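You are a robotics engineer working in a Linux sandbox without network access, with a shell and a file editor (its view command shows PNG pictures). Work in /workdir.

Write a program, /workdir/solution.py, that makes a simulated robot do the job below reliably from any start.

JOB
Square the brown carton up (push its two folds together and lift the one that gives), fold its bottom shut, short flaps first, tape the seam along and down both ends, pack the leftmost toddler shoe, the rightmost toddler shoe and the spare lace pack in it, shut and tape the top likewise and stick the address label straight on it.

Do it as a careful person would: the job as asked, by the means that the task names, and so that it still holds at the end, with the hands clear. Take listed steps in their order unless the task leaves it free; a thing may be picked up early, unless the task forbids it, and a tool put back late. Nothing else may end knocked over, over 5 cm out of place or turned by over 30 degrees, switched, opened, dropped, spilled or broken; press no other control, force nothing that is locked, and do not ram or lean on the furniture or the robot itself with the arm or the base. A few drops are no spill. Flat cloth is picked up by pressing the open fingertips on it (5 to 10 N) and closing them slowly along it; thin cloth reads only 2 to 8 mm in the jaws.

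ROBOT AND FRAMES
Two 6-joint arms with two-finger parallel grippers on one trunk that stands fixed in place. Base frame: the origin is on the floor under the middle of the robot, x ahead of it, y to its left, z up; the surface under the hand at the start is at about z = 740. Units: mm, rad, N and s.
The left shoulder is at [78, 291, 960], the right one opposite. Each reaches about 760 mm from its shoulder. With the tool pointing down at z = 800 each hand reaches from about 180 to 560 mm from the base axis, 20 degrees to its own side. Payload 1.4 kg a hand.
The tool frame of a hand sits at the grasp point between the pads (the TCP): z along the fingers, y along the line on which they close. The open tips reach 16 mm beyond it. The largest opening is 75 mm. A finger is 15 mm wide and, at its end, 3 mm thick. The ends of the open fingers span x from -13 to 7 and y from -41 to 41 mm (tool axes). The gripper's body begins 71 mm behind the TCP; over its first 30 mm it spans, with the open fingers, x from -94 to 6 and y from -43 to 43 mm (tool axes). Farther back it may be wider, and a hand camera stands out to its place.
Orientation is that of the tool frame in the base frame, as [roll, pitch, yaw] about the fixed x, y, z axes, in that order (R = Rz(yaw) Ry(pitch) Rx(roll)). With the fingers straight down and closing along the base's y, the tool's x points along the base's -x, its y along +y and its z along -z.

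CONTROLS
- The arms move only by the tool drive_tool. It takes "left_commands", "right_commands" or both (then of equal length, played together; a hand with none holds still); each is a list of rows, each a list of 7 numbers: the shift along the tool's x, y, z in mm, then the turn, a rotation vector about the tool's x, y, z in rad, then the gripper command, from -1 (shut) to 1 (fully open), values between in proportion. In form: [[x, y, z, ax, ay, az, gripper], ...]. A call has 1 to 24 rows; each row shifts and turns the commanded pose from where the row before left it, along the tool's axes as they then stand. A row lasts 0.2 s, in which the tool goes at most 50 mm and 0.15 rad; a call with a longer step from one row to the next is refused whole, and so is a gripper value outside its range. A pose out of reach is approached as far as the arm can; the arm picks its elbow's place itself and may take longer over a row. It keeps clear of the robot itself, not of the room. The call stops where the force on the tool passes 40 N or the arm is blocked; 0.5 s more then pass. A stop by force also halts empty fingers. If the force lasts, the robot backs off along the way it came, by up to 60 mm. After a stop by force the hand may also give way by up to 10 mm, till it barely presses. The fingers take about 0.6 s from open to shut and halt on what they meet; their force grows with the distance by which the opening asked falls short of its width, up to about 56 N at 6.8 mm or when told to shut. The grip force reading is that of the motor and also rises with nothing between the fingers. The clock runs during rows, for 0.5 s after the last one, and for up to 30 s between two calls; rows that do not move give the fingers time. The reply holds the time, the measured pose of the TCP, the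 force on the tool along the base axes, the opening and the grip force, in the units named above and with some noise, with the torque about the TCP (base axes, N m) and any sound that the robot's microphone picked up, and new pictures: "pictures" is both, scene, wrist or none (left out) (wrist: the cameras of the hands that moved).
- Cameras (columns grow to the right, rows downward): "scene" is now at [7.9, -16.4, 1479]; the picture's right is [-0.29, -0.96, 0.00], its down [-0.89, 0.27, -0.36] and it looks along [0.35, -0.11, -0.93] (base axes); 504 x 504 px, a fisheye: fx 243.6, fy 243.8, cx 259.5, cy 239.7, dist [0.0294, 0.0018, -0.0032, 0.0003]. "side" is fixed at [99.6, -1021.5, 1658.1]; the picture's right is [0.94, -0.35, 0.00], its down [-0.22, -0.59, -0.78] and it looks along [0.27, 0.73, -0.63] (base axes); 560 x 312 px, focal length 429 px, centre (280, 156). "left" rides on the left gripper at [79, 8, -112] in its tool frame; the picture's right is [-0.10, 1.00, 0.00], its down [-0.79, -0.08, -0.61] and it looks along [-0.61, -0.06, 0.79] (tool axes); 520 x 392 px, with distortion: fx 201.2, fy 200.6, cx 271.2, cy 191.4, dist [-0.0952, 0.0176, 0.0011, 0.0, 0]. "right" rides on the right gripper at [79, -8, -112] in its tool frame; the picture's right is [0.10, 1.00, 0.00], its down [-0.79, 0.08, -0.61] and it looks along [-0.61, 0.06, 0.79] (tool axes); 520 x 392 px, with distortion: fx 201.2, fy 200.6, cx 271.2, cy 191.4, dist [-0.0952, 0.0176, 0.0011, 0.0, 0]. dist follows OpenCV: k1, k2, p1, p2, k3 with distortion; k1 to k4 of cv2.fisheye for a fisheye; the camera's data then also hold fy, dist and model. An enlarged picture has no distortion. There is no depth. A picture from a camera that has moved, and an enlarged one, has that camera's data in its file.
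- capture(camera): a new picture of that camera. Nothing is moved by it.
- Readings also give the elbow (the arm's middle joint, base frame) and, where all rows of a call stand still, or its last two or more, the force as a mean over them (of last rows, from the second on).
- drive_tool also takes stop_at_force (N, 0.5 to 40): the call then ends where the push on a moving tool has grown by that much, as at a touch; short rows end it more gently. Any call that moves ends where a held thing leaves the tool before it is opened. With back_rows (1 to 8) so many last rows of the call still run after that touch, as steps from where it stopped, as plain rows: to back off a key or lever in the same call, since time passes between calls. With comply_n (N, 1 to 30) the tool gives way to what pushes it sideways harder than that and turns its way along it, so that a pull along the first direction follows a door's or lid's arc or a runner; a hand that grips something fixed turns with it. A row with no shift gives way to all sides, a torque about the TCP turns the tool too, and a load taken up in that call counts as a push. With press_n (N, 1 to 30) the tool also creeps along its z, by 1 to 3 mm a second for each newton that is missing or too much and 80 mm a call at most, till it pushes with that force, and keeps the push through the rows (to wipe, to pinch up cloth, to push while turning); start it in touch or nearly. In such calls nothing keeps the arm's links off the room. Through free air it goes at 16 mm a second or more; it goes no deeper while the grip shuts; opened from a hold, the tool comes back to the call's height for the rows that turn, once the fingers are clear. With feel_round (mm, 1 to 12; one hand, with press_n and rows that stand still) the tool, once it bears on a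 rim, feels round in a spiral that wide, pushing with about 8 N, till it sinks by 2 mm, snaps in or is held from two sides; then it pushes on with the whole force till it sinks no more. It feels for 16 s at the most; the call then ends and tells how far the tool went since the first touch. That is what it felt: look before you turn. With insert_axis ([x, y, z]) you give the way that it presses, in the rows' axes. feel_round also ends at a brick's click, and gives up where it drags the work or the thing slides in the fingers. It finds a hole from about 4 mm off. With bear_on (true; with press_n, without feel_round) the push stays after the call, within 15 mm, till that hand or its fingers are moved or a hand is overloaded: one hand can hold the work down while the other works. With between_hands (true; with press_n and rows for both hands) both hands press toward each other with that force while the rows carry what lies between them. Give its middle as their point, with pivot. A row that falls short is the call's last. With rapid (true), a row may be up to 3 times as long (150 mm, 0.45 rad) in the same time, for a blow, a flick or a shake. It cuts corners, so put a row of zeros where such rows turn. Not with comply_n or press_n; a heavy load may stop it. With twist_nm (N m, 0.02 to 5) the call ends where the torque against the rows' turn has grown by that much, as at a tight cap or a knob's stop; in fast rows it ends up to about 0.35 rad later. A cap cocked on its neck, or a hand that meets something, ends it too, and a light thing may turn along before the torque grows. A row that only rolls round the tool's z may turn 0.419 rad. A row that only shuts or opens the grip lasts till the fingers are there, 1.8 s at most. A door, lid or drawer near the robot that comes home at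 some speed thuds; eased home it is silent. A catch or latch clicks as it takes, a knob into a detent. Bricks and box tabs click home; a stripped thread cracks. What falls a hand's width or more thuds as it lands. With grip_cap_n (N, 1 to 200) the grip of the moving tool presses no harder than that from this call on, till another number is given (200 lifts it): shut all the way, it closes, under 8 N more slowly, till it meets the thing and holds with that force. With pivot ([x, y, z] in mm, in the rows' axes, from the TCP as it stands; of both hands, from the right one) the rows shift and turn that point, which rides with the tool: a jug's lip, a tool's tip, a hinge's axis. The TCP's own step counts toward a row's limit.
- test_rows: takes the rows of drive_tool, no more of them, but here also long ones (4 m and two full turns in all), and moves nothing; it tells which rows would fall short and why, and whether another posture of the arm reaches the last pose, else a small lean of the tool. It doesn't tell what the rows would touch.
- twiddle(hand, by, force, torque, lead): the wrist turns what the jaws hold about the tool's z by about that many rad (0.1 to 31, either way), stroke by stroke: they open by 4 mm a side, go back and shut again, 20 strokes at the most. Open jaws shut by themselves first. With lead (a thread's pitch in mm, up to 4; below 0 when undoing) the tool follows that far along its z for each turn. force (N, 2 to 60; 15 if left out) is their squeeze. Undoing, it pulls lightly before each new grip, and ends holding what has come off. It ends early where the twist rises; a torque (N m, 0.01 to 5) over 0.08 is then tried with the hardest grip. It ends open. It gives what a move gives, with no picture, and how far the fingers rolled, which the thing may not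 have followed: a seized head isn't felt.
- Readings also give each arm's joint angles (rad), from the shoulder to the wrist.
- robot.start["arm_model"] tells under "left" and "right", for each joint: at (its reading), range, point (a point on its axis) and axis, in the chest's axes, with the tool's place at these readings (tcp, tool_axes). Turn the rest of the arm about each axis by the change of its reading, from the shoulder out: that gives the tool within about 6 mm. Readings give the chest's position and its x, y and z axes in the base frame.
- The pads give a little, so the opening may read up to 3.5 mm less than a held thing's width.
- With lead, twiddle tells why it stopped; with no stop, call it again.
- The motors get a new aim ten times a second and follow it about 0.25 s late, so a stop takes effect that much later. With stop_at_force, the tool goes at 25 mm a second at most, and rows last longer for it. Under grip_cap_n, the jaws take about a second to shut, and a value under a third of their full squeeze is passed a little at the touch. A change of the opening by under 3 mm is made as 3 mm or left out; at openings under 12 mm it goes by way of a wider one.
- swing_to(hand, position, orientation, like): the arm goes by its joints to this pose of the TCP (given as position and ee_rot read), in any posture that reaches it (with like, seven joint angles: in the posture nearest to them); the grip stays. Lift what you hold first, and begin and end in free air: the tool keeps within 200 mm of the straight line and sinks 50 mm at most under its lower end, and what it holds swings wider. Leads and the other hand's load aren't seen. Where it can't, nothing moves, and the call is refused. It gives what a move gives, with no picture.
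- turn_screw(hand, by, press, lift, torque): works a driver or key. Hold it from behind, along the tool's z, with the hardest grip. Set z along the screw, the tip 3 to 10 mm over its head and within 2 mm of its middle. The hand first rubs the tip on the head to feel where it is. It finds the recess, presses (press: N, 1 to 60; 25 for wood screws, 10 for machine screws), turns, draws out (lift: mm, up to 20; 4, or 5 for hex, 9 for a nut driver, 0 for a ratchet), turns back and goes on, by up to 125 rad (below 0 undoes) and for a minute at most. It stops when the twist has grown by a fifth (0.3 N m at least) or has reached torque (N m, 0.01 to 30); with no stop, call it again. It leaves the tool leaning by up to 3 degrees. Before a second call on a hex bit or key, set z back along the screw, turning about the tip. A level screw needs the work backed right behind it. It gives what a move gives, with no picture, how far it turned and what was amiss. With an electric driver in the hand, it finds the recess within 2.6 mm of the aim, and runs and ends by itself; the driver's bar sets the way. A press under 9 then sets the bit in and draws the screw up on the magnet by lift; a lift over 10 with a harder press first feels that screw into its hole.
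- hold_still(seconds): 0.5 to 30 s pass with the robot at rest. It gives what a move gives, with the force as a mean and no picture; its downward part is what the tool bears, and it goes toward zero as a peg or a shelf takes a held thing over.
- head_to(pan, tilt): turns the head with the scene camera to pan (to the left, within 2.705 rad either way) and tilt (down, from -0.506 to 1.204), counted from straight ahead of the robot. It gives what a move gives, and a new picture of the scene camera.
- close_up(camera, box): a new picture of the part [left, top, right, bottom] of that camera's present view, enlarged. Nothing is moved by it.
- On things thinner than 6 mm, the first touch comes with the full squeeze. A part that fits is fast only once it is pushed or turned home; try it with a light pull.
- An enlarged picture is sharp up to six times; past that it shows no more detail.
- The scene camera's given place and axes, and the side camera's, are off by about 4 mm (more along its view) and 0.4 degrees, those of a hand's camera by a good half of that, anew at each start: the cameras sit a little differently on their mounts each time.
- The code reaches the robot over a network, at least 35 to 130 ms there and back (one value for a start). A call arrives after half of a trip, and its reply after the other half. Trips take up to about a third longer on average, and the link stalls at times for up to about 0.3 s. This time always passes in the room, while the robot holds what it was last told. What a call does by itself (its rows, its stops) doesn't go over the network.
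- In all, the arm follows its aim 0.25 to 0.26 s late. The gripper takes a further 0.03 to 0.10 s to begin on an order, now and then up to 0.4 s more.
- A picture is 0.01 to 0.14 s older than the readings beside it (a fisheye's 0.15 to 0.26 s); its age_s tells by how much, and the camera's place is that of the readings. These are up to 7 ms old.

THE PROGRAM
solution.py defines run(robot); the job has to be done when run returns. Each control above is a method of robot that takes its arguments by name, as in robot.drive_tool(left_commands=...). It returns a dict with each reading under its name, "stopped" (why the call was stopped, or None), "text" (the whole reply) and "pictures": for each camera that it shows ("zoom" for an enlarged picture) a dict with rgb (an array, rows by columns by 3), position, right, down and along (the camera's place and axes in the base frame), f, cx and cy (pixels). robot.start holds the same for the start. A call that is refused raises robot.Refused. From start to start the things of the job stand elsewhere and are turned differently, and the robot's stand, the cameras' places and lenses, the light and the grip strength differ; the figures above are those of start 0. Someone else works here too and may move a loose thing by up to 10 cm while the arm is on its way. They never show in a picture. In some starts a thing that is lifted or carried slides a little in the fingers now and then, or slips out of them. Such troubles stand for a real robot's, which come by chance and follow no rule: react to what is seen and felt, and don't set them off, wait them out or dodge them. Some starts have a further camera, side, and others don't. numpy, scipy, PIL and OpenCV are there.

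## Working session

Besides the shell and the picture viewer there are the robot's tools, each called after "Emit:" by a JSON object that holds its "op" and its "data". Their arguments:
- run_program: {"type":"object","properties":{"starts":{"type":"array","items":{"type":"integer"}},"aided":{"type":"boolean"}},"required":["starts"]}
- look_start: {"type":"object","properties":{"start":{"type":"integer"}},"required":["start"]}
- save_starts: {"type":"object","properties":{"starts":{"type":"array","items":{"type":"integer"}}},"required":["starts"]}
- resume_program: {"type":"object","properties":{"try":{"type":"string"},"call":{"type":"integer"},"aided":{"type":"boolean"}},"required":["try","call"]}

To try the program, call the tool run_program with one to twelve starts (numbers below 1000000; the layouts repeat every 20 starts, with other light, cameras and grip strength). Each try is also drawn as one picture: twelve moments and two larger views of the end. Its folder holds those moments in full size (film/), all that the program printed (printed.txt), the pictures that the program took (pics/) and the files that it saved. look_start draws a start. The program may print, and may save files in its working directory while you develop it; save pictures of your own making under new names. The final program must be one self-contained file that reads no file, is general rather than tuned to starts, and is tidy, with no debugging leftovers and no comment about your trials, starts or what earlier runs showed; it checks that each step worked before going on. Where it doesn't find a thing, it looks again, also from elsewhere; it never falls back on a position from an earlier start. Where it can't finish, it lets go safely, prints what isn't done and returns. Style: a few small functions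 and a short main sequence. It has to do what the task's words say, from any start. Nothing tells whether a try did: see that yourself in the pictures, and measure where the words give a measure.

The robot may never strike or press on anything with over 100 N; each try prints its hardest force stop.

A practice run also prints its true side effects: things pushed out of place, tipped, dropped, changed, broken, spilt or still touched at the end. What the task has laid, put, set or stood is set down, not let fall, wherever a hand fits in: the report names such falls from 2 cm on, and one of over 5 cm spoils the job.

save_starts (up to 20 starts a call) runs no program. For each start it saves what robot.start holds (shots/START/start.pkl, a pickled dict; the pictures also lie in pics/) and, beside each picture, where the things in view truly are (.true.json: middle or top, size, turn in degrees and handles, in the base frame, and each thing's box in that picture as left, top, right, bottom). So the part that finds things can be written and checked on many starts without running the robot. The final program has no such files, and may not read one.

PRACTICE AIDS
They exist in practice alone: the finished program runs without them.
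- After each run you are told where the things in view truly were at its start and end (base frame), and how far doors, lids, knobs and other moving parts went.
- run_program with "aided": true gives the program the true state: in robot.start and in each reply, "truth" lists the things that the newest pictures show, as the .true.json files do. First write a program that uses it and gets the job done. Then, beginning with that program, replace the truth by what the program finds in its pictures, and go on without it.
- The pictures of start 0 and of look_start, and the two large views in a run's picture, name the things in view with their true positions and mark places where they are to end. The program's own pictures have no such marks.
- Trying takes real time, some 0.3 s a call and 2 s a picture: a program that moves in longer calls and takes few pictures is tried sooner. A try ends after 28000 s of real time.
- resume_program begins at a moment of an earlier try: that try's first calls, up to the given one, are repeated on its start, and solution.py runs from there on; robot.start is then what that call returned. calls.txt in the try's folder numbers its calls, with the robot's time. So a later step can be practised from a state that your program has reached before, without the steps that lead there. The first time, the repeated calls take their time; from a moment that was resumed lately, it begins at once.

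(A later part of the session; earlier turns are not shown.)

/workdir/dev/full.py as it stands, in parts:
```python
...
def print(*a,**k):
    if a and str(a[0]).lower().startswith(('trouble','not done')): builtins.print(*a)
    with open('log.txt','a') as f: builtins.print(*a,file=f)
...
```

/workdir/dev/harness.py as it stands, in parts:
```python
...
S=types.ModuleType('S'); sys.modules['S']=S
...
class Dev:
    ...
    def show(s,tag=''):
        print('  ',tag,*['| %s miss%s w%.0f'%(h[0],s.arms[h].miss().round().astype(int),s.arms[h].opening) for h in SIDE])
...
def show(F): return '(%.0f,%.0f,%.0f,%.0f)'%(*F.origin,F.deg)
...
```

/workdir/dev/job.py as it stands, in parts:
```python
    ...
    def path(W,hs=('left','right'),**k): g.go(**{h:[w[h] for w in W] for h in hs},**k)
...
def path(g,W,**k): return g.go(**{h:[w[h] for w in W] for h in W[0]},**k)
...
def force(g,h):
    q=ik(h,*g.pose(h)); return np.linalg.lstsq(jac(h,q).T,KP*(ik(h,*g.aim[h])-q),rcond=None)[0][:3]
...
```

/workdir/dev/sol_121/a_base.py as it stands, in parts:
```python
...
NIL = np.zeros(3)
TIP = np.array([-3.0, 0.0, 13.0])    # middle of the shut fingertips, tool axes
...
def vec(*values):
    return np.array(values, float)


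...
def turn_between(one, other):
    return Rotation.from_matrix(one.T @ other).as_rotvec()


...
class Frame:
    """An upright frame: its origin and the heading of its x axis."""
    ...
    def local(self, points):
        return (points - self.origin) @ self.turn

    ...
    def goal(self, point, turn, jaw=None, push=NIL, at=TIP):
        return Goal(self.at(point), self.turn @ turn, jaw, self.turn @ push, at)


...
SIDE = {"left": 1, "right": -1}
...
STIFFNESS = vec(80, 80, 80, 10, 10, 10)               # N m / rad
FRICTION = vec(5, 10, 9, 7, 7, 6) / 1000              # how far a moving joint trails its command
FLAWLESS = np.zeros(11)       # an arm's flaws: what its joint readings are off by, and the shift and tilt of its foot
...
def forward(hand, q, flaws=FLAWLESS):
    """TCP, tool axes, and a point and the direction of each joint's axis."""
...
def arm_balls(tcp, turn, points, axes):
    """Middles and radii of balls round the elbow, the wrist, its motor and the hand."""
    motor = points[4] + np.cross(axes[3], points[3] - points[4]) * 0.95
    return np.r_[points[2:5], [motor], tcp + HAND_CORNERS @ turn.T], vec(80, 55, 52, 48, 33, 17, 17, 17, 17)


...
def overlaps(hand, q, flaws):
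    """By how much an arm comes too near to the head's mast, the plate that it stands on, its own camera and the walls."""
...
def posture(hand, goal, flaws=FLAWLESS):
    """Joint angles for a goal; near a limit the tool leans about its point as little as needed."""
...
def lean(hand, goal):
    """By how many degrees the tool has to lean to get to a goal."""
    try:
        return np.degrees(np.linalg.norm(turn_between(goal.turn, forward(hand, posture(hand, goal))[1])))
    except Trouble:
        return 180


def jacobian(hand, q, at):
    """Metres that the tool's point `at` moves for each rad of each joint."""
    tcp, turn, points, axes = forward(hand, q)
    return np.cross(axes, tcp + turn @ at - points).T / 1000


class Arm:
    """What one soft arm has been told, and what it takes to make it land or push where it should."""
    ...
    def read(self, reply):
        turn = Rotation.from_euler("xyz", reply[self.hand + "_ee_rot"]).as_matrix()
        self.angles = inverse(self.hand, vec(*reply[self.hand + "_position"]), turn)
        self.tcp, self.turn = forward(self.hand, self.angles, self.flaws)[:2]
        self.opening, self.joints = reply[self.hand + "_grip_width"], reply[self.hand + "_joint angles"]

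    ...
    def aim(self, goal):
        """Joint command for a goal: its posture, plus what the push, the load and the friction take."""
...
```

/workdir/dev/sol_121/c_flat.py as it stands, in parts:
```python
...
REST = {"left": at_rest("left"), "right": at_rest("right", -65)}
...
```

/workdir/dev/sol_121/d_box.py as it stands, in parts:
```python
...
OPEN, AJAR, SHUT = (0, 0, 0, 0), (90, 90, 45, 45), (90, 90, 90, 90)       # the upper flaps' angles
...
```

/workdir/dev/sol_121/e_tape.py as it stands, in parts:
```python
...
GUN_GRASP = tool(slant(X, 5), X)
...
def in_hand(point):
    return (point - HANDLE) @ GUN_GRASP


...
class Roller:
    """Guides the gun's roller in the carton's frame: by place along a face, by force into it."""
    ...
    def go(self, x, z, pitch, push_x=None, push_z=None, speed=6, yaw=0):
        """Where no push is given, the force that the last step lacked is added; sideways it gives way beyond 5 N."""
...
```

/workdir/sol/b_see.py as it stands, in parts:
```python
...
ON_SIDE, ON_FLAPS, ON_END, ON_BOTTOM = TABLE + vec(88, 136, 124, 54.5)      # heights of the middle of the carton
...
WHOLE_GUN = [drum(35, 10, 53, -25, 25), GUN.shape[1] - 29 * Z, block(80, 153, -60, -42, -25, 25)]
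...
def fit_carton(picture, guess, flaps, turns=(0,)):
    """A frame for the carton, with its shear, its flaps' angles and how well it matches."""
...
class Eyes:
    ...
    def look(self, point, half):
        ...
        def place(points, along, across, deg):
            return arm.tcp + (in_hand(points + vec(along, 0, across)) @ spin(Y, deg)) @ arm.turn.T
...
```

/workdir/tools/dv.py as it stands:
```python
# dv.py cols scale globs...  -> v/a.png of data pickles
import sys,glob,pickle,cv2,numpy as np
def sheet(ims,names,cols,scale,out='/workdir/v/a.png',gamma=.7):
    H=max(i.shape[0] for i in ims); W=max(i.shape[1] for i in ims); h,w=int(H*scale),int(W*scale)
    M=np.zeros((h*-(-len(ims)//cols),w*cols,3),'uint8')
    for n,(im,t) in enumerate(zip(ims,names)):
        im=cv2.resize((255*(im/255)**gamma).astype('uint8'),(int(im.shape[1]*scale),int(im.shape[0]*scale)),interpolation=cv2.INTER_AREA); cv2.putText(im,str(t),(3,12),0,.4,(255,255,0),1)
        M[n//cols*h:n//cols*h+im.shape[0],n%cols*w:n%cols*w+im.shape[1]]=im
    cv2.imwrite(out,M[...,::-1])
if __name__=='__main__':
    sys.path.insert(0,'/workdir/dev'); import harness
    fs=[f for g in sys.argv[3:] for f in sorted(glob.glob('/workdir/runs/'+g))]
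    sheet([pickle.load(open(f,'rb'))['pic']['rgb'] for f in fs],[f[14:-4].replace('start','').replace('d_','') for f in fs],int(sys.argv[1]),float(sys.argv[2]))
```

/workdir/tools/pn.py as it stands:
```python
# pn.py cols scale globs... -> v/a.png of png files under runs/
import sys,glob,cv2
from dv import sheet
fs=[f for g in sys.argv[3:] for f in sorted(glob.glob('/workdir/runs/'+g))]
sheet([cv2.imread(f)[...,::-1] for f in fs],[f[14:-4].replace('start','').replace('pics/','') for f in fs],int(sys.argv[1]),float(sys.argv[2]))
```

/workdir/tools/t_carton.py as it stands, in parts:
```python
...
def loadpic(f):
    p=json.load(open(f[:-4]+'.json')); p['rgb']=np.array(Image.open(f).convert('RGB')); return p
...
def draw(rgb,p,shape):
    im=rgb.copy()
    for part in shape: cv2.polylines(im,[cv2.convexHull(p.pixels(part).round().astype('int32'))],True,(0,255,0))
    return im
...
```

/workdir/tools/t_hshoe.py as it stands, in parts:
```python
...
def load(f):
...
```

View /workdir/v/a.png

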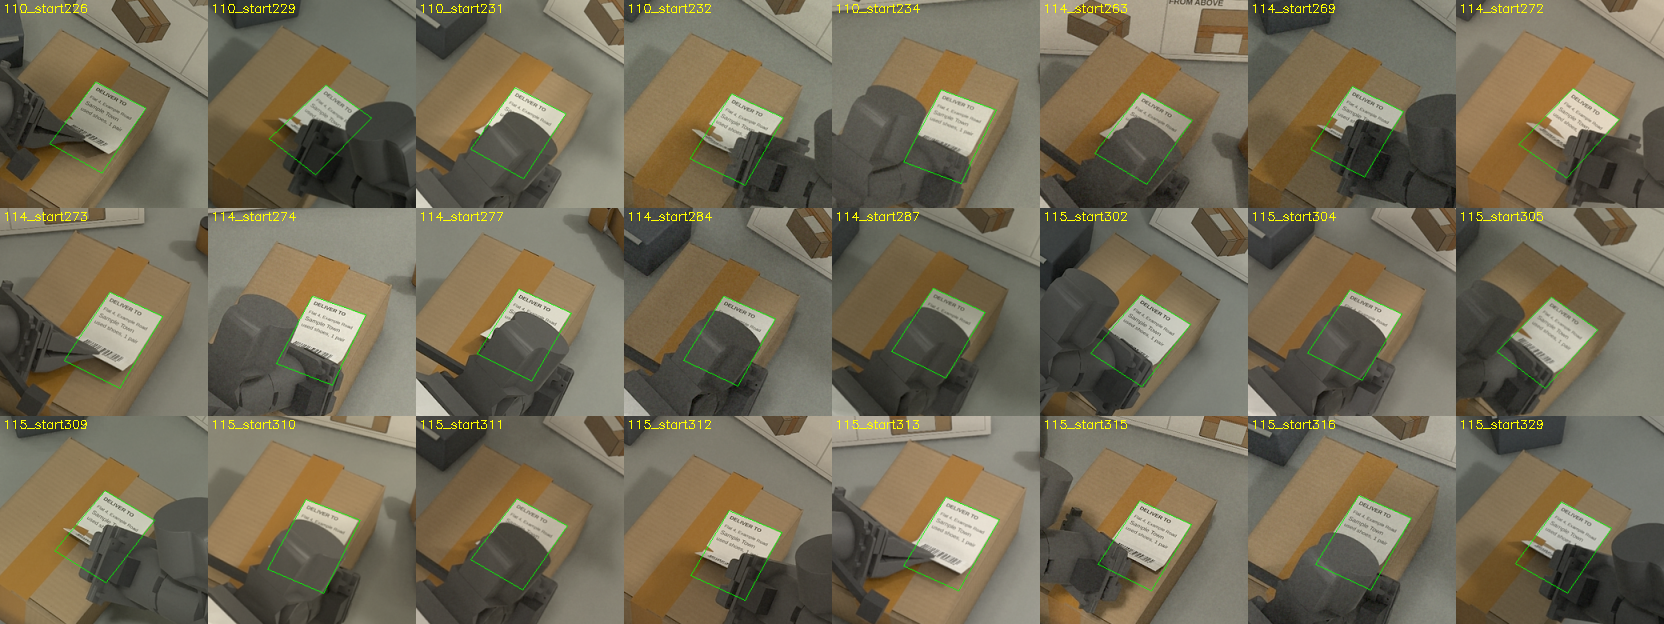

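```bash
cd /workdir; cat > /tmp/q.py <<'E'
import sys; sys.path.insert(0,'/workdir/dev')
from harness import *
q=vec(1.707, 0.075, 2.393, -0.93, 2.606, -0.904); A=forward('right',q)
box=Frame(421,-84,ON_FLAPS,-45); R=Roller(None,box); G=box.turn.T@A[1]@GUN_GRASP.T
print(box.local(A[0]+A[1]@R.at),G[:,0]*100,G[:,2]*100)
for p in((-135,3,41,0),(-160,3,38,0),(-170,45,38,0),(-170,90,38,-35),(-150,3,38,-15)):
    g=R.goal(*p[:3],y=p[3])['right']; q=posture('right',g); B,r=arm_balls(*forward('right',q)); print(p,(q*100).round(),round(lean('right',g)),np.hypot(B[:,0]+35,B[:,1]).round(),forward('right',q)[0].round())
E
python3 /tmp/q.py; sed -n 268,312p runs/121_start413/calls.txt | awk '{printf "%s:%s%s ",$1,$2,substr($4,1,1)}'; echo; for r in 115_start309 115_start312 115_start329; do grep -B2 "== 3square" runs/$r/log.txt; done; tools/l 120_start373 'roller off' '== 9' | tail -32 | cut -c1-100
```

```text
[-173.2  -55.9   23.4] [ 77.1   1.  -63.6] [ -4.7 -99.6  -7.2]
(-135, 3, 41, 0) [146.   9. 236. -80. 231. -81.] 0 [276. 135. 132. 134. 229. 204. 191. 232. 204.] [ 242.  101. 1029.]
(-160, 3, 38, 0) [154.  19. 228. -82. 239. -85.] 0 [250. 109. 115. 117. 207. 193. 189. 212. 192.] [ 218.  124. 1022.]
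(-170, 45, 38, 0) [156.  12. 217. -64. 241. -85.] 0 [266. 101. 111. 114. 200. 191. 190. 207. 189.] [ 211.  131. 1064.]
(-170, 90, 38, -35) [158.  -2. 200. -19. 245. -70.] 6 [300. 100. 100. 106. 184. 184. 177. 197. 171.] [ 204.  112. 1115.]
(-150, 3, 38, -15) [155.  13. 236. -84. 240. -85.] 0 [264. 112. 106. 107. 204. 181. 174. 206. 182.] [ 215.  107. 1022.]
268:526.6d 269:527.4d 270:528.4d 271:529.1d 272:529.9d 273:530.6d 274:531.8d 275:533.3d 276:535.7d 277:537.3d 278:538.8d 279:540.4d 280:543.3d 281:545.3d 282:546.3d 283:547.0d 284:551.2d 285:552.9d 286:554.7d 287:556.5d 288:558.2d 289:560.0d 290:561.9d 291:563.7d 292:565.5d 293:567.3d 294:569.1d 295:570.5d 296:571.5d 297:572.3d 298:573.4d 299:577.0d 300:578.4d 301:580.4d 302:581.2d 303:582.0d 304:582.7d 305:583.5d 306:587.2d 307:589.0d 308:590.6d 309:593.5d 310:596.3d 311:597.1d 312:602.6d 
#fold [('l', -237.0, 62.0, 135.0), ('b', -176.0, 125.0, 45.0)] [-289.   -2.  208.] [-62.   1. 117.] [-0.5 -0.4  0.5] [-1.2  0.4 -6.5]
   box (386,-176,829,-90) th87 
== 3square_up: call 88 t165
#fold [('l', -240.0, 62.0, 135.0), ('b', -179.0, 125.0, 45.0)] [-272.    1.  204.] [-42.   4. 119.] [ 0.1 -0.4  0.5] [-1.5 -0.4 -7.7]
   box (415,-107,829,-101) th90 
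== 3square_up: call 98 t183
#fold [('l', -263.0, 62.0, 135.0), ('b', -201.0, 125.0, 45.0)] [-289.   -2.  208.] [-56.  -3. 112.] [0.3 0.2 0.3] [-2.1  0.5 -7. ]
   box (396,-148,829,-93) th88 
== 3square_up: call 88 t168
# 80 65 90 > 85 -1 64 F 0.5 -2.6 -8.1 rip 
# 60 64 88 > 58 -1 65 F 0.6 -1.8 -8.6 rip 
# 45 65 82 > 46 0 65 F 0.5 -1.4 -8.3 
# 30 65 77 > 29 -2 65 F 0.6 0.0 -9.0 rip 
# 15 65 72 > 14 -1 66 F 1.0 1.0 -8.8 rip 
# 0 66 67 > -1 0 66 F 1.3 1.7 -8.6 rip 
# -15 66 61 > -16 -1 66 F 2.0 2.9 -8.8 
# -30 66 55 > -32 0 66 F 2.6 3.6 -8.5 rip 
# -45 66 49 > -47 0 66 F 3.3 4.3 -8.4 rip 
# -60 66 43 > -62 2 66 F 3.4 4.0 -8.0 rip 
# -75 66 36 > -79 1 66 F 4.4 4.7 -8.4 rip 
# -90 66 30 > -91 3 66 F 4.2 3.9 -7.8 
# -104 66 24 > -108 4 67 F 4.6 3.6 -5.7 
# -111 67 22 > -112 2 66 F 4.5 3.2 -5.4 
# -118 66 22 > -122 1 61 F 5.2 3.4 -4.9 
# -125 61 22 > -132 1 48 F 5.3 3.1 -3.2 
# -144 38 18 > -158 2 42 F 3.7 3.3 -2.2 
# -144 30 18 > -145 0 32 F 4.2 3.8 -2.8 
# -145 30 18 > -132 -5 32 F 3.6 2.9 -2.3 
# -132 30 18 > -128 -6 30 F 9.8 4.6 -2.8 rip 
# -128 20 20 > -128 4 22 F 8.4 3.3 -2.8 
# -128 11 23 > -128 2 14 F 9.0 2.7 -3.3 rip 
# -128 4 27 > -128 0 8 F 9.6 3.1 -4.1 
# -128 4 35 > -128 0 9 F 9.7 4.2 -5.5 
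# -128 4 41 > -128 0 2 F 8.5 3.8 -4.9 
# -128 4 47 > -127 0 4 F 8.6 3.5 -4.8 
 ! 295 heard: snap
# -127 4 53 > -126 0 5 F 8.9 3.9 -5.2 snap 
 ! 296 heard: rip snap
 box 422 -93 876 -45 th89 lb97
 tape 1.0
== 9tape: call 311 t578
```

```bash
cd /workdir; python3 tools/t_413.py | head -9; cat > /tmp/q.py <<'E'
import sys; sys.path.insert(0,'/workdir/dev')
from harness import *
FL=[]
for f in sorted(glob.glob('/workdir/runs/1[12]*/ck_2calibrate.pkl')):
    with open(f,'rb') as h: pickle.load(h); FL.append(pickle.load(h)[2].flaws)
FL=[f for f in FL if len(f)==11]; print(len(FL),np.std(FL,0)); pickle.dump(FL,open('/workdir/dev/flaws.pkl','wb'))
for st in ((421,-84,-45),(445,-140,-45),(430,-180,-48),(390,-235,-55)):
  box=Frame(*st[:2],ON_FLAPS,st[2]); R=Roller(None,box)
  for p in((-118,66,22,1),(-149,35,18,6),(-149,35,18,0)):
    o=[]
    for fl in FL[::2]:
        g=R.goal(*p[:3],yaw=p[3])['right']; q=posture('right',g,fl); T=forward('right',q,fl)[1]; A=forward('right',q)
        o.append((*np.degrees(box.turn.T@g.turn@turn_between(g.turn,T)),overlaps('right',q,fl)[0],box.local(A[0]+A[1]@R.at)[1]))
    o=np.array(o); print(st,p,o.mean(0).round(),o.min(0).round(),o.max(0).round())
E
python3 /tmp/q.py; python3 tools/pn.py 3 0.9 '123_start413/pics/00[1-9]*.png'
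```

```text
[ 169.   88. 1046.] [[55.0, -261.0, 1223.0], [27.0, -63.0, 1069.0], [17.0, 11.0, 1072.0], [18.0, 8.0, 1142.0], [118.0, -30.0, 994.0], [73.0, 68.0, 1132.0], [43.0, 108.0, 1072.0], [118.0, 13.0, 1073.0], [88.0, 53.0, 1014.0]] [276.  89.  53.  53. 156. 128. 133. 153. 133.] [47.5  0.   0. ]
[276. 227. 179. 132.  89.]
(-125, 65, 22, 1) [ 155.   18.  227.  -84.  240. -115.] 0 [252. 104. 109. 111. 214. 186. 185. 206. 193.] [1220. 1068. 1065. 1135. 1017.]
(-149, 35, 18, 6) [ 160.   24.  233.  -99.  240. -112.] 8 [236.  94.  94.  94. 200. 170. 171. 191. 178.] [1216. 1043. 1042. 1112.  989.]
(-149, 27, 18, 6) [ 161.   30.  235. -107.  240. -117.] 5 [222.  91.  91.  91. 198. 167. 169. 188. 176.] [1212. 1025. 1025. 1095.  977.]
(-139, 27, 18, 4) [ 159.   29.  236. -107.  240. -117.] 5 [224.  96.  96.  97. 204. 171. 172. 193. 181.] [1213. 1025. 1024. 1094.  977.]
(-134, 17, 20, 0) [ 156.   31.  230.  -95.  241. -111.] 3 [221. 100. 110. 113. 210. 190. 188. 206. 192.] [1211. 1030. 1024. 1094.  973.]
(-133, 10, 23, 0) [ 156.   34.  231. -101.  242. -111.] 1 [215. 101. 111. 113. 210. 190. 190. 206. 193.] [1209. 1022. 1017. 1087.  966.]
(-149, 27, 18, 0) [ 157.   40.  205.  -67.  251. -104.] 8 [201.  99. 137. 148. 203. 227. 227. 220. 208.] [1203. 1052. 1036. 1105.  987.]
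48 [ 0.6  0.3  0.5  2.8  0.9  2.4 14.2  3.7  3.3  0.4  0.6]
(421, -84, -45) (-118, 66, 22, 1) [-0.  0.  0.  0.  6.] [-1. -0. -0.  0. -1.] [ 0.  2.  1.  1. 15.]
(421, -84, -45) (-149, 35, 18, 6) [ 1. 10. -2.  8.  6.] [-3.  8. -3.  5. -0.] [ 2. 14. -0. 12. 15.]
(421, -84, -45) (-149, 35, 18, 0) [-5.  6. -5.  3.  6.] [-8.  4. -7.  2. -0.] [ 1. 10. -4.  7. 13.]
(445, -140, -45) (-118, 66, 22, 1) [ 0.  0. -0.  0.  7.] [-0. -0. -0.  0. -2.] [ 0.  0.  0.  0. 15.]
(445, -140, -45) (-149, 35, 18, 6) [-2.  2.  0.  1.  6.] [-4.  0. -2.  0. -2.] [-0.  6.  3.  2. 16.]
(445, -140, -45) (-149, 35, 18, 0) [-1.  0. -1.  0.  6.] [-3. -0. -3.  0. -2.] [ 0.  1.  0.  1. 16.]
(430, -180, -48) (-118, 66, 22, 1) [ 0. -0. -0.  0.  6.] [-0. -0. -0.  0. -3.] [ 0.  0.  0.  0. 16.]
(430, -180, -48) (-149, 35, 18, 6) [-1.  2.  2.  1.  5.] [-2.  1.  1.  0. -3.] [-0.  4.  5.  1. 16.]
(430, -180, -48) (-149, 35, 18, 0) [-2.  2. -2.  1.  6.] [-4.  1. -5.  1. -3.] [-1.  2. -1.  1. 16.]
(390, -235, -55) (-118, 66, 22, 1) [-0.  0.  0.  0.  5.] [-0. -0. -0.  0. -5.] [ 0.  1.  1.  0. 19.]
(390, -235, -55) (-149, 35, 18, 6) [-0.  4.  6.  1.  3.] [-2.  3.  4.  1. -8.] [ 0.  5.  8.  1. 19.]
(390, -235, -55) (-149, 35, 18, 0) [-5.  2. -6.  1.  5.] [ -6.   2. -10.   1.  -5.] [-4.  3. -5.  2. 18.]Traceback (most recent call last):
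  File "/workdir/tools/pn.py", line 5, in <module>
    sheet([cv2.imread(f)[...,::-1] for f in fs],[f[14:-4].replace('start','').replace('pics/','') for f in fs],int(sys.argv[1]),float(sys.argv[2]))
    ~~~~~^^^^^^^^^^^^^^^^^^^^^^^^^^^^^^^^^^^^^^^^^^^^^^^^^^^^^^^^^^^^^^^^^^^^^^^^^^^^^^^^^^^^^^^^^^^^^^^^^^^^^^^^^^^^^^^^^^^^^^^^^^^^^^^^^^^^^^^^^^
  File "/workdir/tools/dv.py", line 4, in sheet
    H=max(i.shape[0] for i in ims); W=max(i.shape[1] for i in ims); h,w=int(H*scale),int(W*scale)
ValueError: max() iterable argument is empty
```

View /workdir/v/a.png

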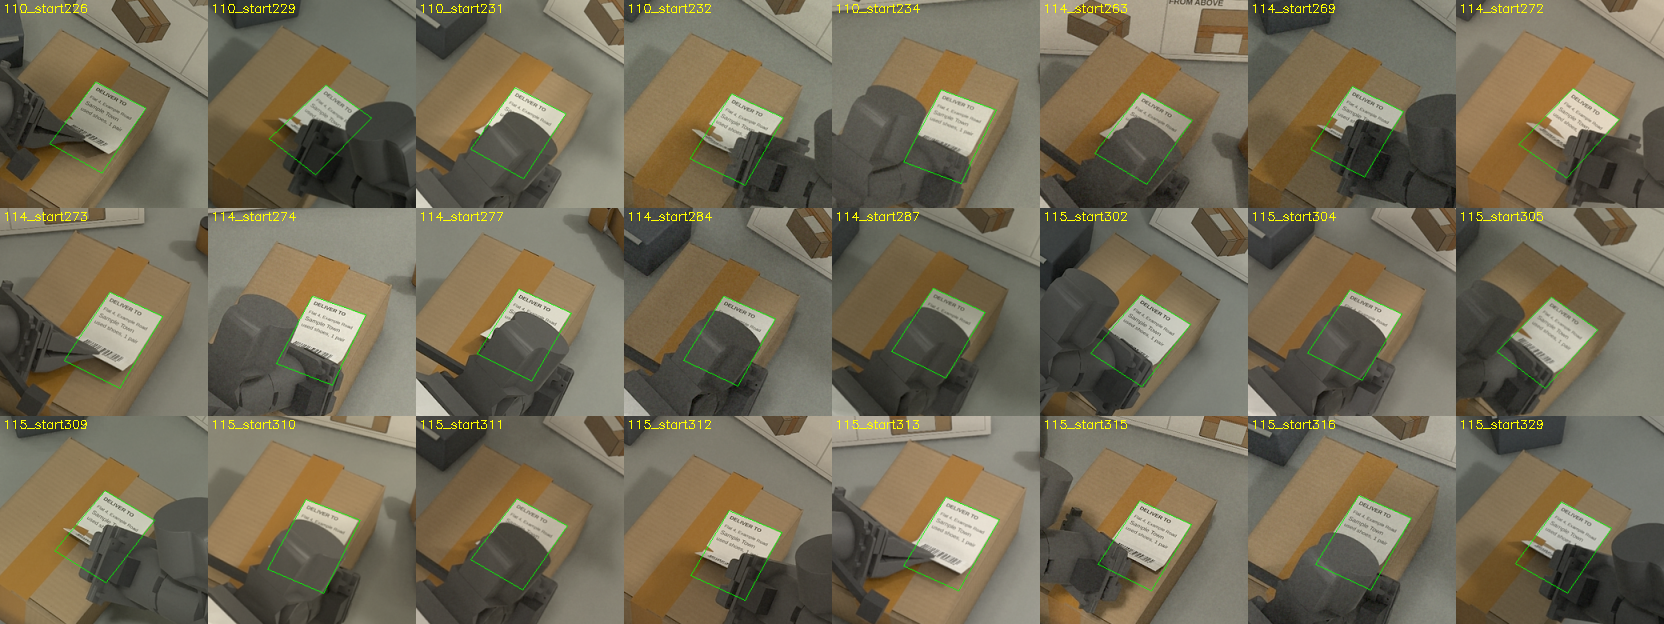

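```bash
cd /workdir; ls runs/123_start413/pics runs/121_start413/film; cat runs/121_start413/printed.txt | cut -c1-150; sed -n 245,330p runs/121_start413/calls.txt | awk '{printf "%s:%.1f%s ",$1,$2-p,substr($4,1,1); p=$2}'; echo; echo; sed -n 255,312p runs/120_start373/calls.txt | awk '{printf "%s:%.1f%s ",$1,$2-p,substr($4,1,1); p=$2}'; echo;  ls runs/121_start413/pics/*.png | xargs -n1 basename | sed -n 28,70p | tr '\n' ' '; python3 tools/pn.py 3 0.9 '123_start413/pics/*.png' '121_start413/pics/2[56]*.png'
```

```text
runs/121_start413/film:
00_0s.png
01_23s.png
02_64s.png
03_100s.png
04_159s.png
05_226s.png
06_282s.png
07_387s.png
08_537s.png
09_662s.png
10_775s.png
11_899s.png

runs/123_start413/pics:
350_left.json
350_left.png
351_right.json
351_right.png
352_zoom.json
352_zoom.png
Trouble: the carton doesn't open
Trouble: an arm fell short
Trouble: the left hand can't reach [ 638. -291. 1026.]
Trouble: the left hand can't reach [ 642. -277. 1026.]
Trouble: something is in the way of a hand
Trouble: the left hand can't reach [ 628. -301. 1026.]
Trouble: the left hand can't reach [ 642. -289. 1026.]
Not done: tape the bottom; turn the carton on its end; turn it on its bottom; pack the leftmost shoe; pack the rightmost shoe; pack the lace pack; fol
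245:493.9d 246:0.0c 247:0.8d 248:0.8d 249:2.1d 250:2.2d 251:2.0d 252:1.3d 253:0.8d 254:0.0c 255:5.7d 256:1.0d 257:1.5d 258:1.8d 259:0.1c 260:1.5d 261:1.8d 262:1.4d 263:1.5d 264:1.2d 265:1.2d 266:1.1d 267:2.2d 268:0.7d 269:0.8d 270:1.0d 271:0.7d 272:0.8d 273:0.7d 274:1.2d 275:1.5d 276:2.4d 277:1.6d 278:1.5d 279:1.6d 280:2.9d 281:2.0d 282:1.0d 283:0.7d 284:4.2d 285:1.7d 286:1.8d 287:1.8d 288:1.7d 289:1.8d 290:1.9d 291:1.8d 292:1.8d 293:1.8d 294:1.8d 295:1.4d 296:1.0d 297:0.8d 298:1.1d 299:3.6d 300:1.4d 301:2.0d 302:0.8d 303:0.8d 304:0.7d 305:0.8d 306:3.7d 307:1.8d 308:1.6d 309:2.9d 310:2.8d 311:0.8d 312:5.5d 313:2.4d 314:0.7s 315:3.6d 316:0.7d 317:0.8d 318:1.6d 319:1.1d 320:1.4d 321:2.8d 322:0.8d 323:3.5d 324:0.0c 325:2.5d 326:0.0c 327:3.6d 328:1.8d 329:0.1c 330:2.0d 

255:474.3d 256:0.8d 257:1.1d 258:0.8d 259:0.9d 260:0.8d 261:1.4d 262:1.5d 263:2.5d 264:1.6d 265:1.8d 266:1.7d 267:3.2d 268:2.1d 269:1.0d 270:4.3d 271:1.9d 272:1.8d 273:1.9d 274:1.8d 275:1.8d 276:1.9d 277:1.9d 278:1.8d 279:1.8d 280:1.8d 281:1.7d 282:1.3d 283:1.0d 284:1.0d 285:2.5d 286:1.9d 287:1.3d 288:2.0d 289:1.7d 290:1.2d 291:1.4d 292:1.6d 293:1.3d 294:1.6d 295:1.6d 296:4.5d 297:4.9d 298:3.2d 299:5.5d 300:1.1d 301:3.6d 302:0.8d 303:0.9d 304:1.6d 305:1.9d 306:1.8d 307:3.1d 308:0.9d 309:3.5d 310:0.1c 311:0.4c 312:0.2c 
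049_right.png 051_right.png 054_right.png 056_zoom.png 058_zoom.png 069_zoom.png 080_zoom.png 115_zoom.png 124_zoom.png 149_zoom.png 150_zoom.png 165_zoom.png 166_zoom.png 173_zoom.png 179_zoom.png 204_zoom.png 224_zoom.png 236_zoom.png 237_zoom.png 238_zoom.png 244_zoom.png 246_zoom.png 255_zoom.png 260_zoom.png 269_zoom.png 272_right.png 285_zoom.png 288_left.png 296_zoom.png 302_zoom.png 370_zoom.png 372_right.png 376_right.png 389_zoom.png 406_zoom.png 408_right.png 411_right.png 423_zoom.png 439_zoom.png 441_right.png 445_right.png 457_zoom.png 478_zoom.png 
```

View /workdir/v/a.png

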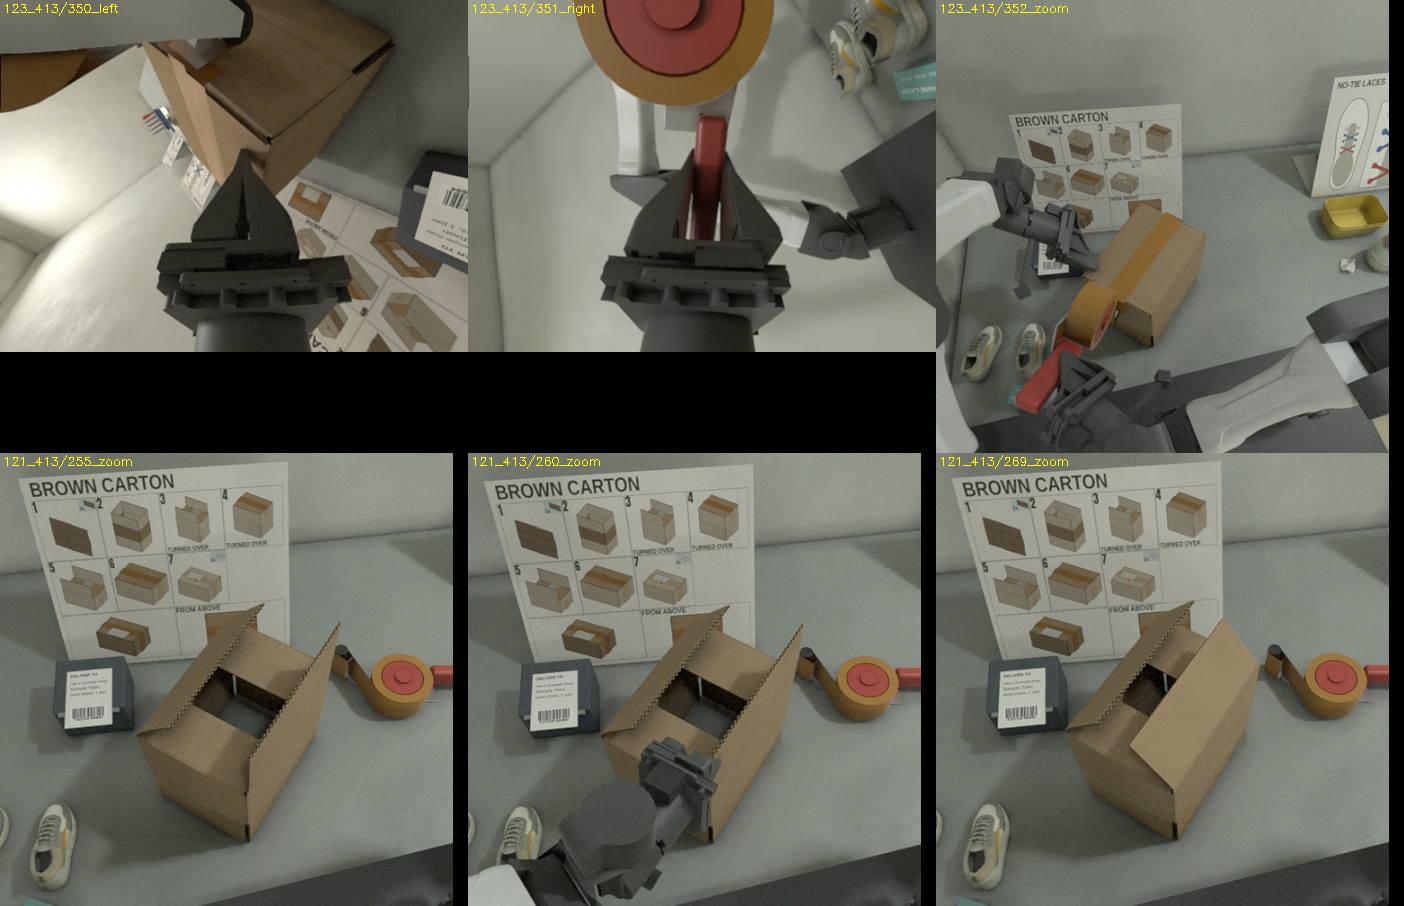

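```bash
cd /workdir; sed -n 1,40p dev/mock.py | cut -c1-260; cat > tools/t_back.py <<'E'
import sys; sys.path.insert(0,'/workdir/dev')
from harness import *
FL=pickle.load(open('/workdir/dev/flaws.pkl','rb')); S.log=lambda *a:None; rng=np.random.default_rng(0)
class A:
    heard=''
    def __init__(s,fl): s.right=Arm.__new__(Arm); a=s.right; a.hand='right'; a.flaws=fl; a.load=(NIL,0); a.trim=NIL; a.rub=np.zeros(6); a.wish=np.zeros(6); a.jaw=0; s.ext=NIL
    def move(s,*steps,speed=0):
        a=s.right
        for st in steps: a.aim(st['right'])
        a.angles=a.wish+jacobian('right',a.wish,a.goal.at).T@s.ext/STIFFNESS+rng.normal(0,1,6)*FRICTION*.6; a.tcp,a.turn=forward('right',a.angles,a.flaws)[:2]
for st in ((421,-84,-45),(455,-105,-41),(415,-150,-48),(430,-180,-48),(390,-235,-55)):
  O=[]
  for fl in FL:
    box=Frame(*st[:2]+rng.normal(0,6,2),ON_FLAPS,st[2]+rng.normal(0,2)); a=A(fl); R=Roller(a,box); R.at=R.at+rng.normal(0,6,3); a.ext=box.turn@vec(-4,-3,-2.5)*0+box.turn@vec(2,0,0); o=[]
    def rec(): o.append((R.x,box.local(a.right.place(R.at))[1],R.z,*R.force,overlaps('right',a.right.angles,fl)[0]))
    for down in(28,36): R.go(-147,66-down,18,yaw=float(sys.argv[1])); rec()
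    R.go(R.x,30,18,R.force[0]+1.6,yaw=float(sys.argv[1])); rec(); O.append(o)
  O=np.array(O); print(st)
  for k in range(3): print('  ',O[:,k].min(0).round(),O[:,k].max(0).round())
E
python3 tools/t_back.py 6
```

```text
"ideal robot: records every Goal passed to Arm.aim and checks sphere clearances"
from harness import *
import col
NEED=np.full(64,30.); NEED[55:60]=(40,45,65,65,55)
class Refused(Exception): pass
class Mock:
    Refused=Refused
    def __init__(s):
        s.P={h:(vec(295,157*k,1000),HANGING.copy()) for h,k in SIDE.items()}; s.jaw={h:75. for h in SIDE}; s.n=0; s.rows=0; s.log=[]; s.start=s.reply()
    def reply(s):
        r=dict(time=0,text='',stopped=None,pictures={})
        for h,(p,R) in s.P.items(): r.update({h+'_position':p.tolist(),h+'_ee_rot':Rotation.from_matrix(R).as_euler('xyz').tolist(),h+'_grip_width':max(s.jaw[h],3),h+'_joint angles':[0]*7})
        return r
    def head_to(s,**k): return s.reply()
    swing_to=head_to
    def drive_tool(s,pictures=None,**k):
        s.n+=1; C={h:k[h+'_commands'] for h in SIDE if h+'_commands' in k}; n=len(next(iter(C.values()))); s.rows+=n
        for i in range(n):
            for h,c in C.items():
                r=np.array(c[i]); p,R=s.P[h]; assert np.linalg.norm(r[:3])<=50 and np.linalg.norm(r[3:6])<=.15 and abs(r[6])<=1,r
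                s.P[h]=(p+R@r[:3],R@Rotation.from_rotvec(r[3:6]).as_matrix()); s.jaw[h]=(r[6]+1)*37.5
            s.log.append((s.n,dict(s.P),dict(s.jaw)))
        return s.reply()
def balls(h,p,R,o):
    B=col.balls(o); P=p+B[:,:3]@R.T; J=forward(h,inverse(h,p,R))[2]; t=np.linspace(0,1,6)[:,None]
    return np.r_[P,J[1]+(J[2]-J[1])*t,J[2]+(J[3]-J[2])*t,[(J[3]+J[4])/2]],np.r_[B[:,3],[42]*6,[40]*6,35]
_b=balls
def balls(h,p,R,o):
    P,r=_b(h,p,R,o); P[-13]=arm_balls(*forward(h,inverse(h,p,R)))[0][3]; r[-13]=36; return P,r
def stiff():
    "goals land exactly"
    S.STIFFNESS[:]=1e9; S.FRICTION[:]=0; Arm.learn=lambda *a,**k:None
def report(m,boxes=(),tag='',quiet=False):
    W={}
    def low(k,v,n):
        if v<W.get(k,(999,))[0]: W[k]=(v,n)
    for n,P,J in m.log:
        B={h:balls(h,*P[h],J[h]) for h in SIDE}; L=B['left']
        low('hands',col.apart((L[0],L[1]+NEED[-len(L[1]):]),B['right']),n)
        for h in SIDE:
(421, -84, -45)
   [-135.  -13.   36.   -4.   -2.   -1.    0.] [-124.   -7.   48.   -1.    1.    2.   18.]
   [-159.   -4.   25.   -3.   -1.   -1.    0.] [-139.    7.   38.   -2.    1.    1.   16.]
   [-147.  -15.   24.   -4.   -2.   -1.    0.] [-127.   -2.   39.   -2.    1.    2.   14.]
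(455, -105, -41)
   [-135.  -13.   35.   -4.   -2.   -1.    0.] [-127.   -7.   45.   -0.    2.    2.    0.]
   [-153.   -4.   25.   -4.   -2.   -1.    0.] [-141.    5.   37.   -1.    2.    1.    3.]
   [-145.  -14.   26.   -4.   -1.   -2.    0.] [-130.   -1.   40.   -0.    3.    1.    2.]
(415, -150, -48)
   [-136.  -14.   38.   -6.   -4.   -2.    0.] [-121.   -7.   49.   -1.    3.    2.    7.]
   [-162.   -4.   22.   -4.   -2.   -1.    0.] [-138.    7.   36.   -1.    1.    2.   11.]
   [-152.  -13.   25.   -4.   -1.   -2.    0.] [-123.   -2.   40.   -1.    3.    1.   13.]
(430, -180, -48)
   [-135.  -14.   38.   -4.   -2.   -1.    0.] [-125.   -7.   47.   -1.    2.    1.    0.]
   [-155.   -5.   25.   -4.   -2.   -1.    0.] [-138.    4.   35.   -1.    1.    1.    3.]
   [-144.  -12.   26.   -4.   -2.   -2.    0.] [-127.   -3.   41.   -1.    2.    1.    1.]
(390, -235, -55)
   [-134.  -13.   39.   -5.   -3.   -2.    0.] [-123.   -6.   46.   -0.    2.    2.    1.]
   [-158.   -3.   25.   -3.   -1.   -2.    0.] [-138.    4.   34.   -1.    2.    1.    4.]
   [-145.  -11.   28.   -5.   -3.   -2.    0.] [-124.   -3.   38.   -0.    2.    2.    2.]
```

```bash
cd /workdir; cat > /tmp/q.py <<'E'
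import sys; sys.path[:0]=['/workdir/dev','/workdir/tools']
from t_carton import *
obs=vec(1.707, 0.075, 2.393, -0.93, 2.606, -0.904)
box=Frame(421,-84,ON_FLAPS,-45); R=Roller(None,box)
for x in(-140,-150,-160,-170,-180,-190):
    g=R.goal(x,30,18,yaw=6)['right']
    try: q=posture('right',g); print(x,(q*100).round(),round(lean('right',g)),overlaps('right',q,FLAWLESS))
    except Trouble as t: print(x,t); continue
    J=jacobian('right',q,R.at); F,res=np.linalg.lstsq((J/STIFFNESS).T,obs-q,rcond=None)[:2]; print('    F',F@box.turn,np.sqrt(res)*100,np.linalg.eigvalsh(np.linalg.inv(J/STIFFNESS@J.T)))
class FB:
    def __init__(s): s.left,s.right=[types.SimpleNamespace(hand=h,flaws=FLAWLESS,angles=posture(h,REST[h]),place=lambda at=TIP,h=h:REST[h].point) for h in SIDE]; s.pic=loadpic([f for f in sorted(glob.glob('/workdir/runs/121_start413/pics/*_scene.png')) if '/000' not in f][0])
    def call(s,n,**k): return dict(pictures={c:s.pic for c in('scene','zoom')})
A=FB(); e=Eyes(A)
for f in('121_start413/pics/296_zoom.png','123_start413/pics/352_zoom.png'):
    A.pic=loadpic('/workdir/runs/'+f); F=fit_carton(e.look(box.origin,95),box,SHUT); print(show(F),F.match)
E
python3 /tmp/q.py
```

```text
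-140 [ 158.   24.  234.  -93.  237. -113.] 5 [2.8 0.  0. ]
    F [-30.4 -38.5   9.9] [16.] [ 84.6 148.8 794.4]
-150 [ 161.   29.  235. -107.  241. -116.] 6 [10.  0.  0.]
    F [-19.1 -27.8  -0.3] [23.3] [ 84.5 154.4 770.6]
-160 [ 160.   21.  231.  -92.  238. -105.] 10 [8. 0. 0.]
    F [-23.5 -33.4  11.1] [14.5] [ 81.9 152.4 784.3]
-170 [160.  18. 229. -85. 238. -99.] 13 [8.2 0.  0. ]
    F [-23.  -34.   16.4] [16.6] [ 80.1 151.2 791.5]
-180 [161.  17. 229. -89. 241. -95.] 18 [10.1  0.   0. ]
    F [-17.2 -28.2  13.7] [14.9] [ 78.2 157.1 781.3]
-190 [161.  15. 226. -83. 240. -89.] 21 [10.4  0.   0. ]
    F [-15.9 -27.7  17.9] [19.2] [ 76.6 155.7 789.6]
(425,-88,876,-44) 0.6756560444764119
(425,-87,876,-43) 0.8234631740375635
```

```bash
cd /workdir; cat > /tmp/q2.py <<'E'
exec(open('/tmp/q.py').read().split('for x in')[0]+'class FB'+open('/tmp/q.py').read().split('class FB')[1].split('for f in(')[0])
ims=[]
A.pic=loadpic('/workdir/runs/123_start413/pics/352_zoom.png'); p=e.look(box.origin,95); tcp,turn=forward('right',obs)[:2]
ims.append(draw(A.pic['rgb'],p,[tcp+in_hand(s)@turn.T for s in WHOLE_GUN]))
A.pic=loadpic('/workdir/runs/121_start413/pics/302_zoom.png'); p=e.look(box.origin,95); box=Frame(425,-88,876,-44); R=Roller(None,box); tcp,turn=forward('right',posture('right',R.goal(165,20,92)['right']))[:2]
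ims.append(draw(A.pic['rgb'],p,[tcp+in_hand(s)@turn.T for s in WHOLE_GUN]))
ims.append(loadpic('/workdir/runs/121_start413/pics/285_zoom.png')['rgb']); ims.append(np.array(Image.open('/workdir/runs/121_start413/film/08_537s.png').convert('RGB')))
sheet(ims,'abcd',2,1.4)
E
python3 /tmp/q2.py; grep -h "roller off" runs/11[0-5]*/log.txt runs/12*/log.txt | awk '{printf "%s ",$3}'
```

```text
-7 -3 -16 -7 -12 -5 5 4 -2 -1 3 8 2 9 -7 1 4 3 4 -15 3 7 5 3 6 13 13 -3 -6 2 -17 5 -4 -6 -1 -10 -10 -3 -3 -10 -5 -3 -2 0 -6 1 6 8 7 -6 4 -5 -0 2 3 2 -2 -3 -3 -0 8 
```

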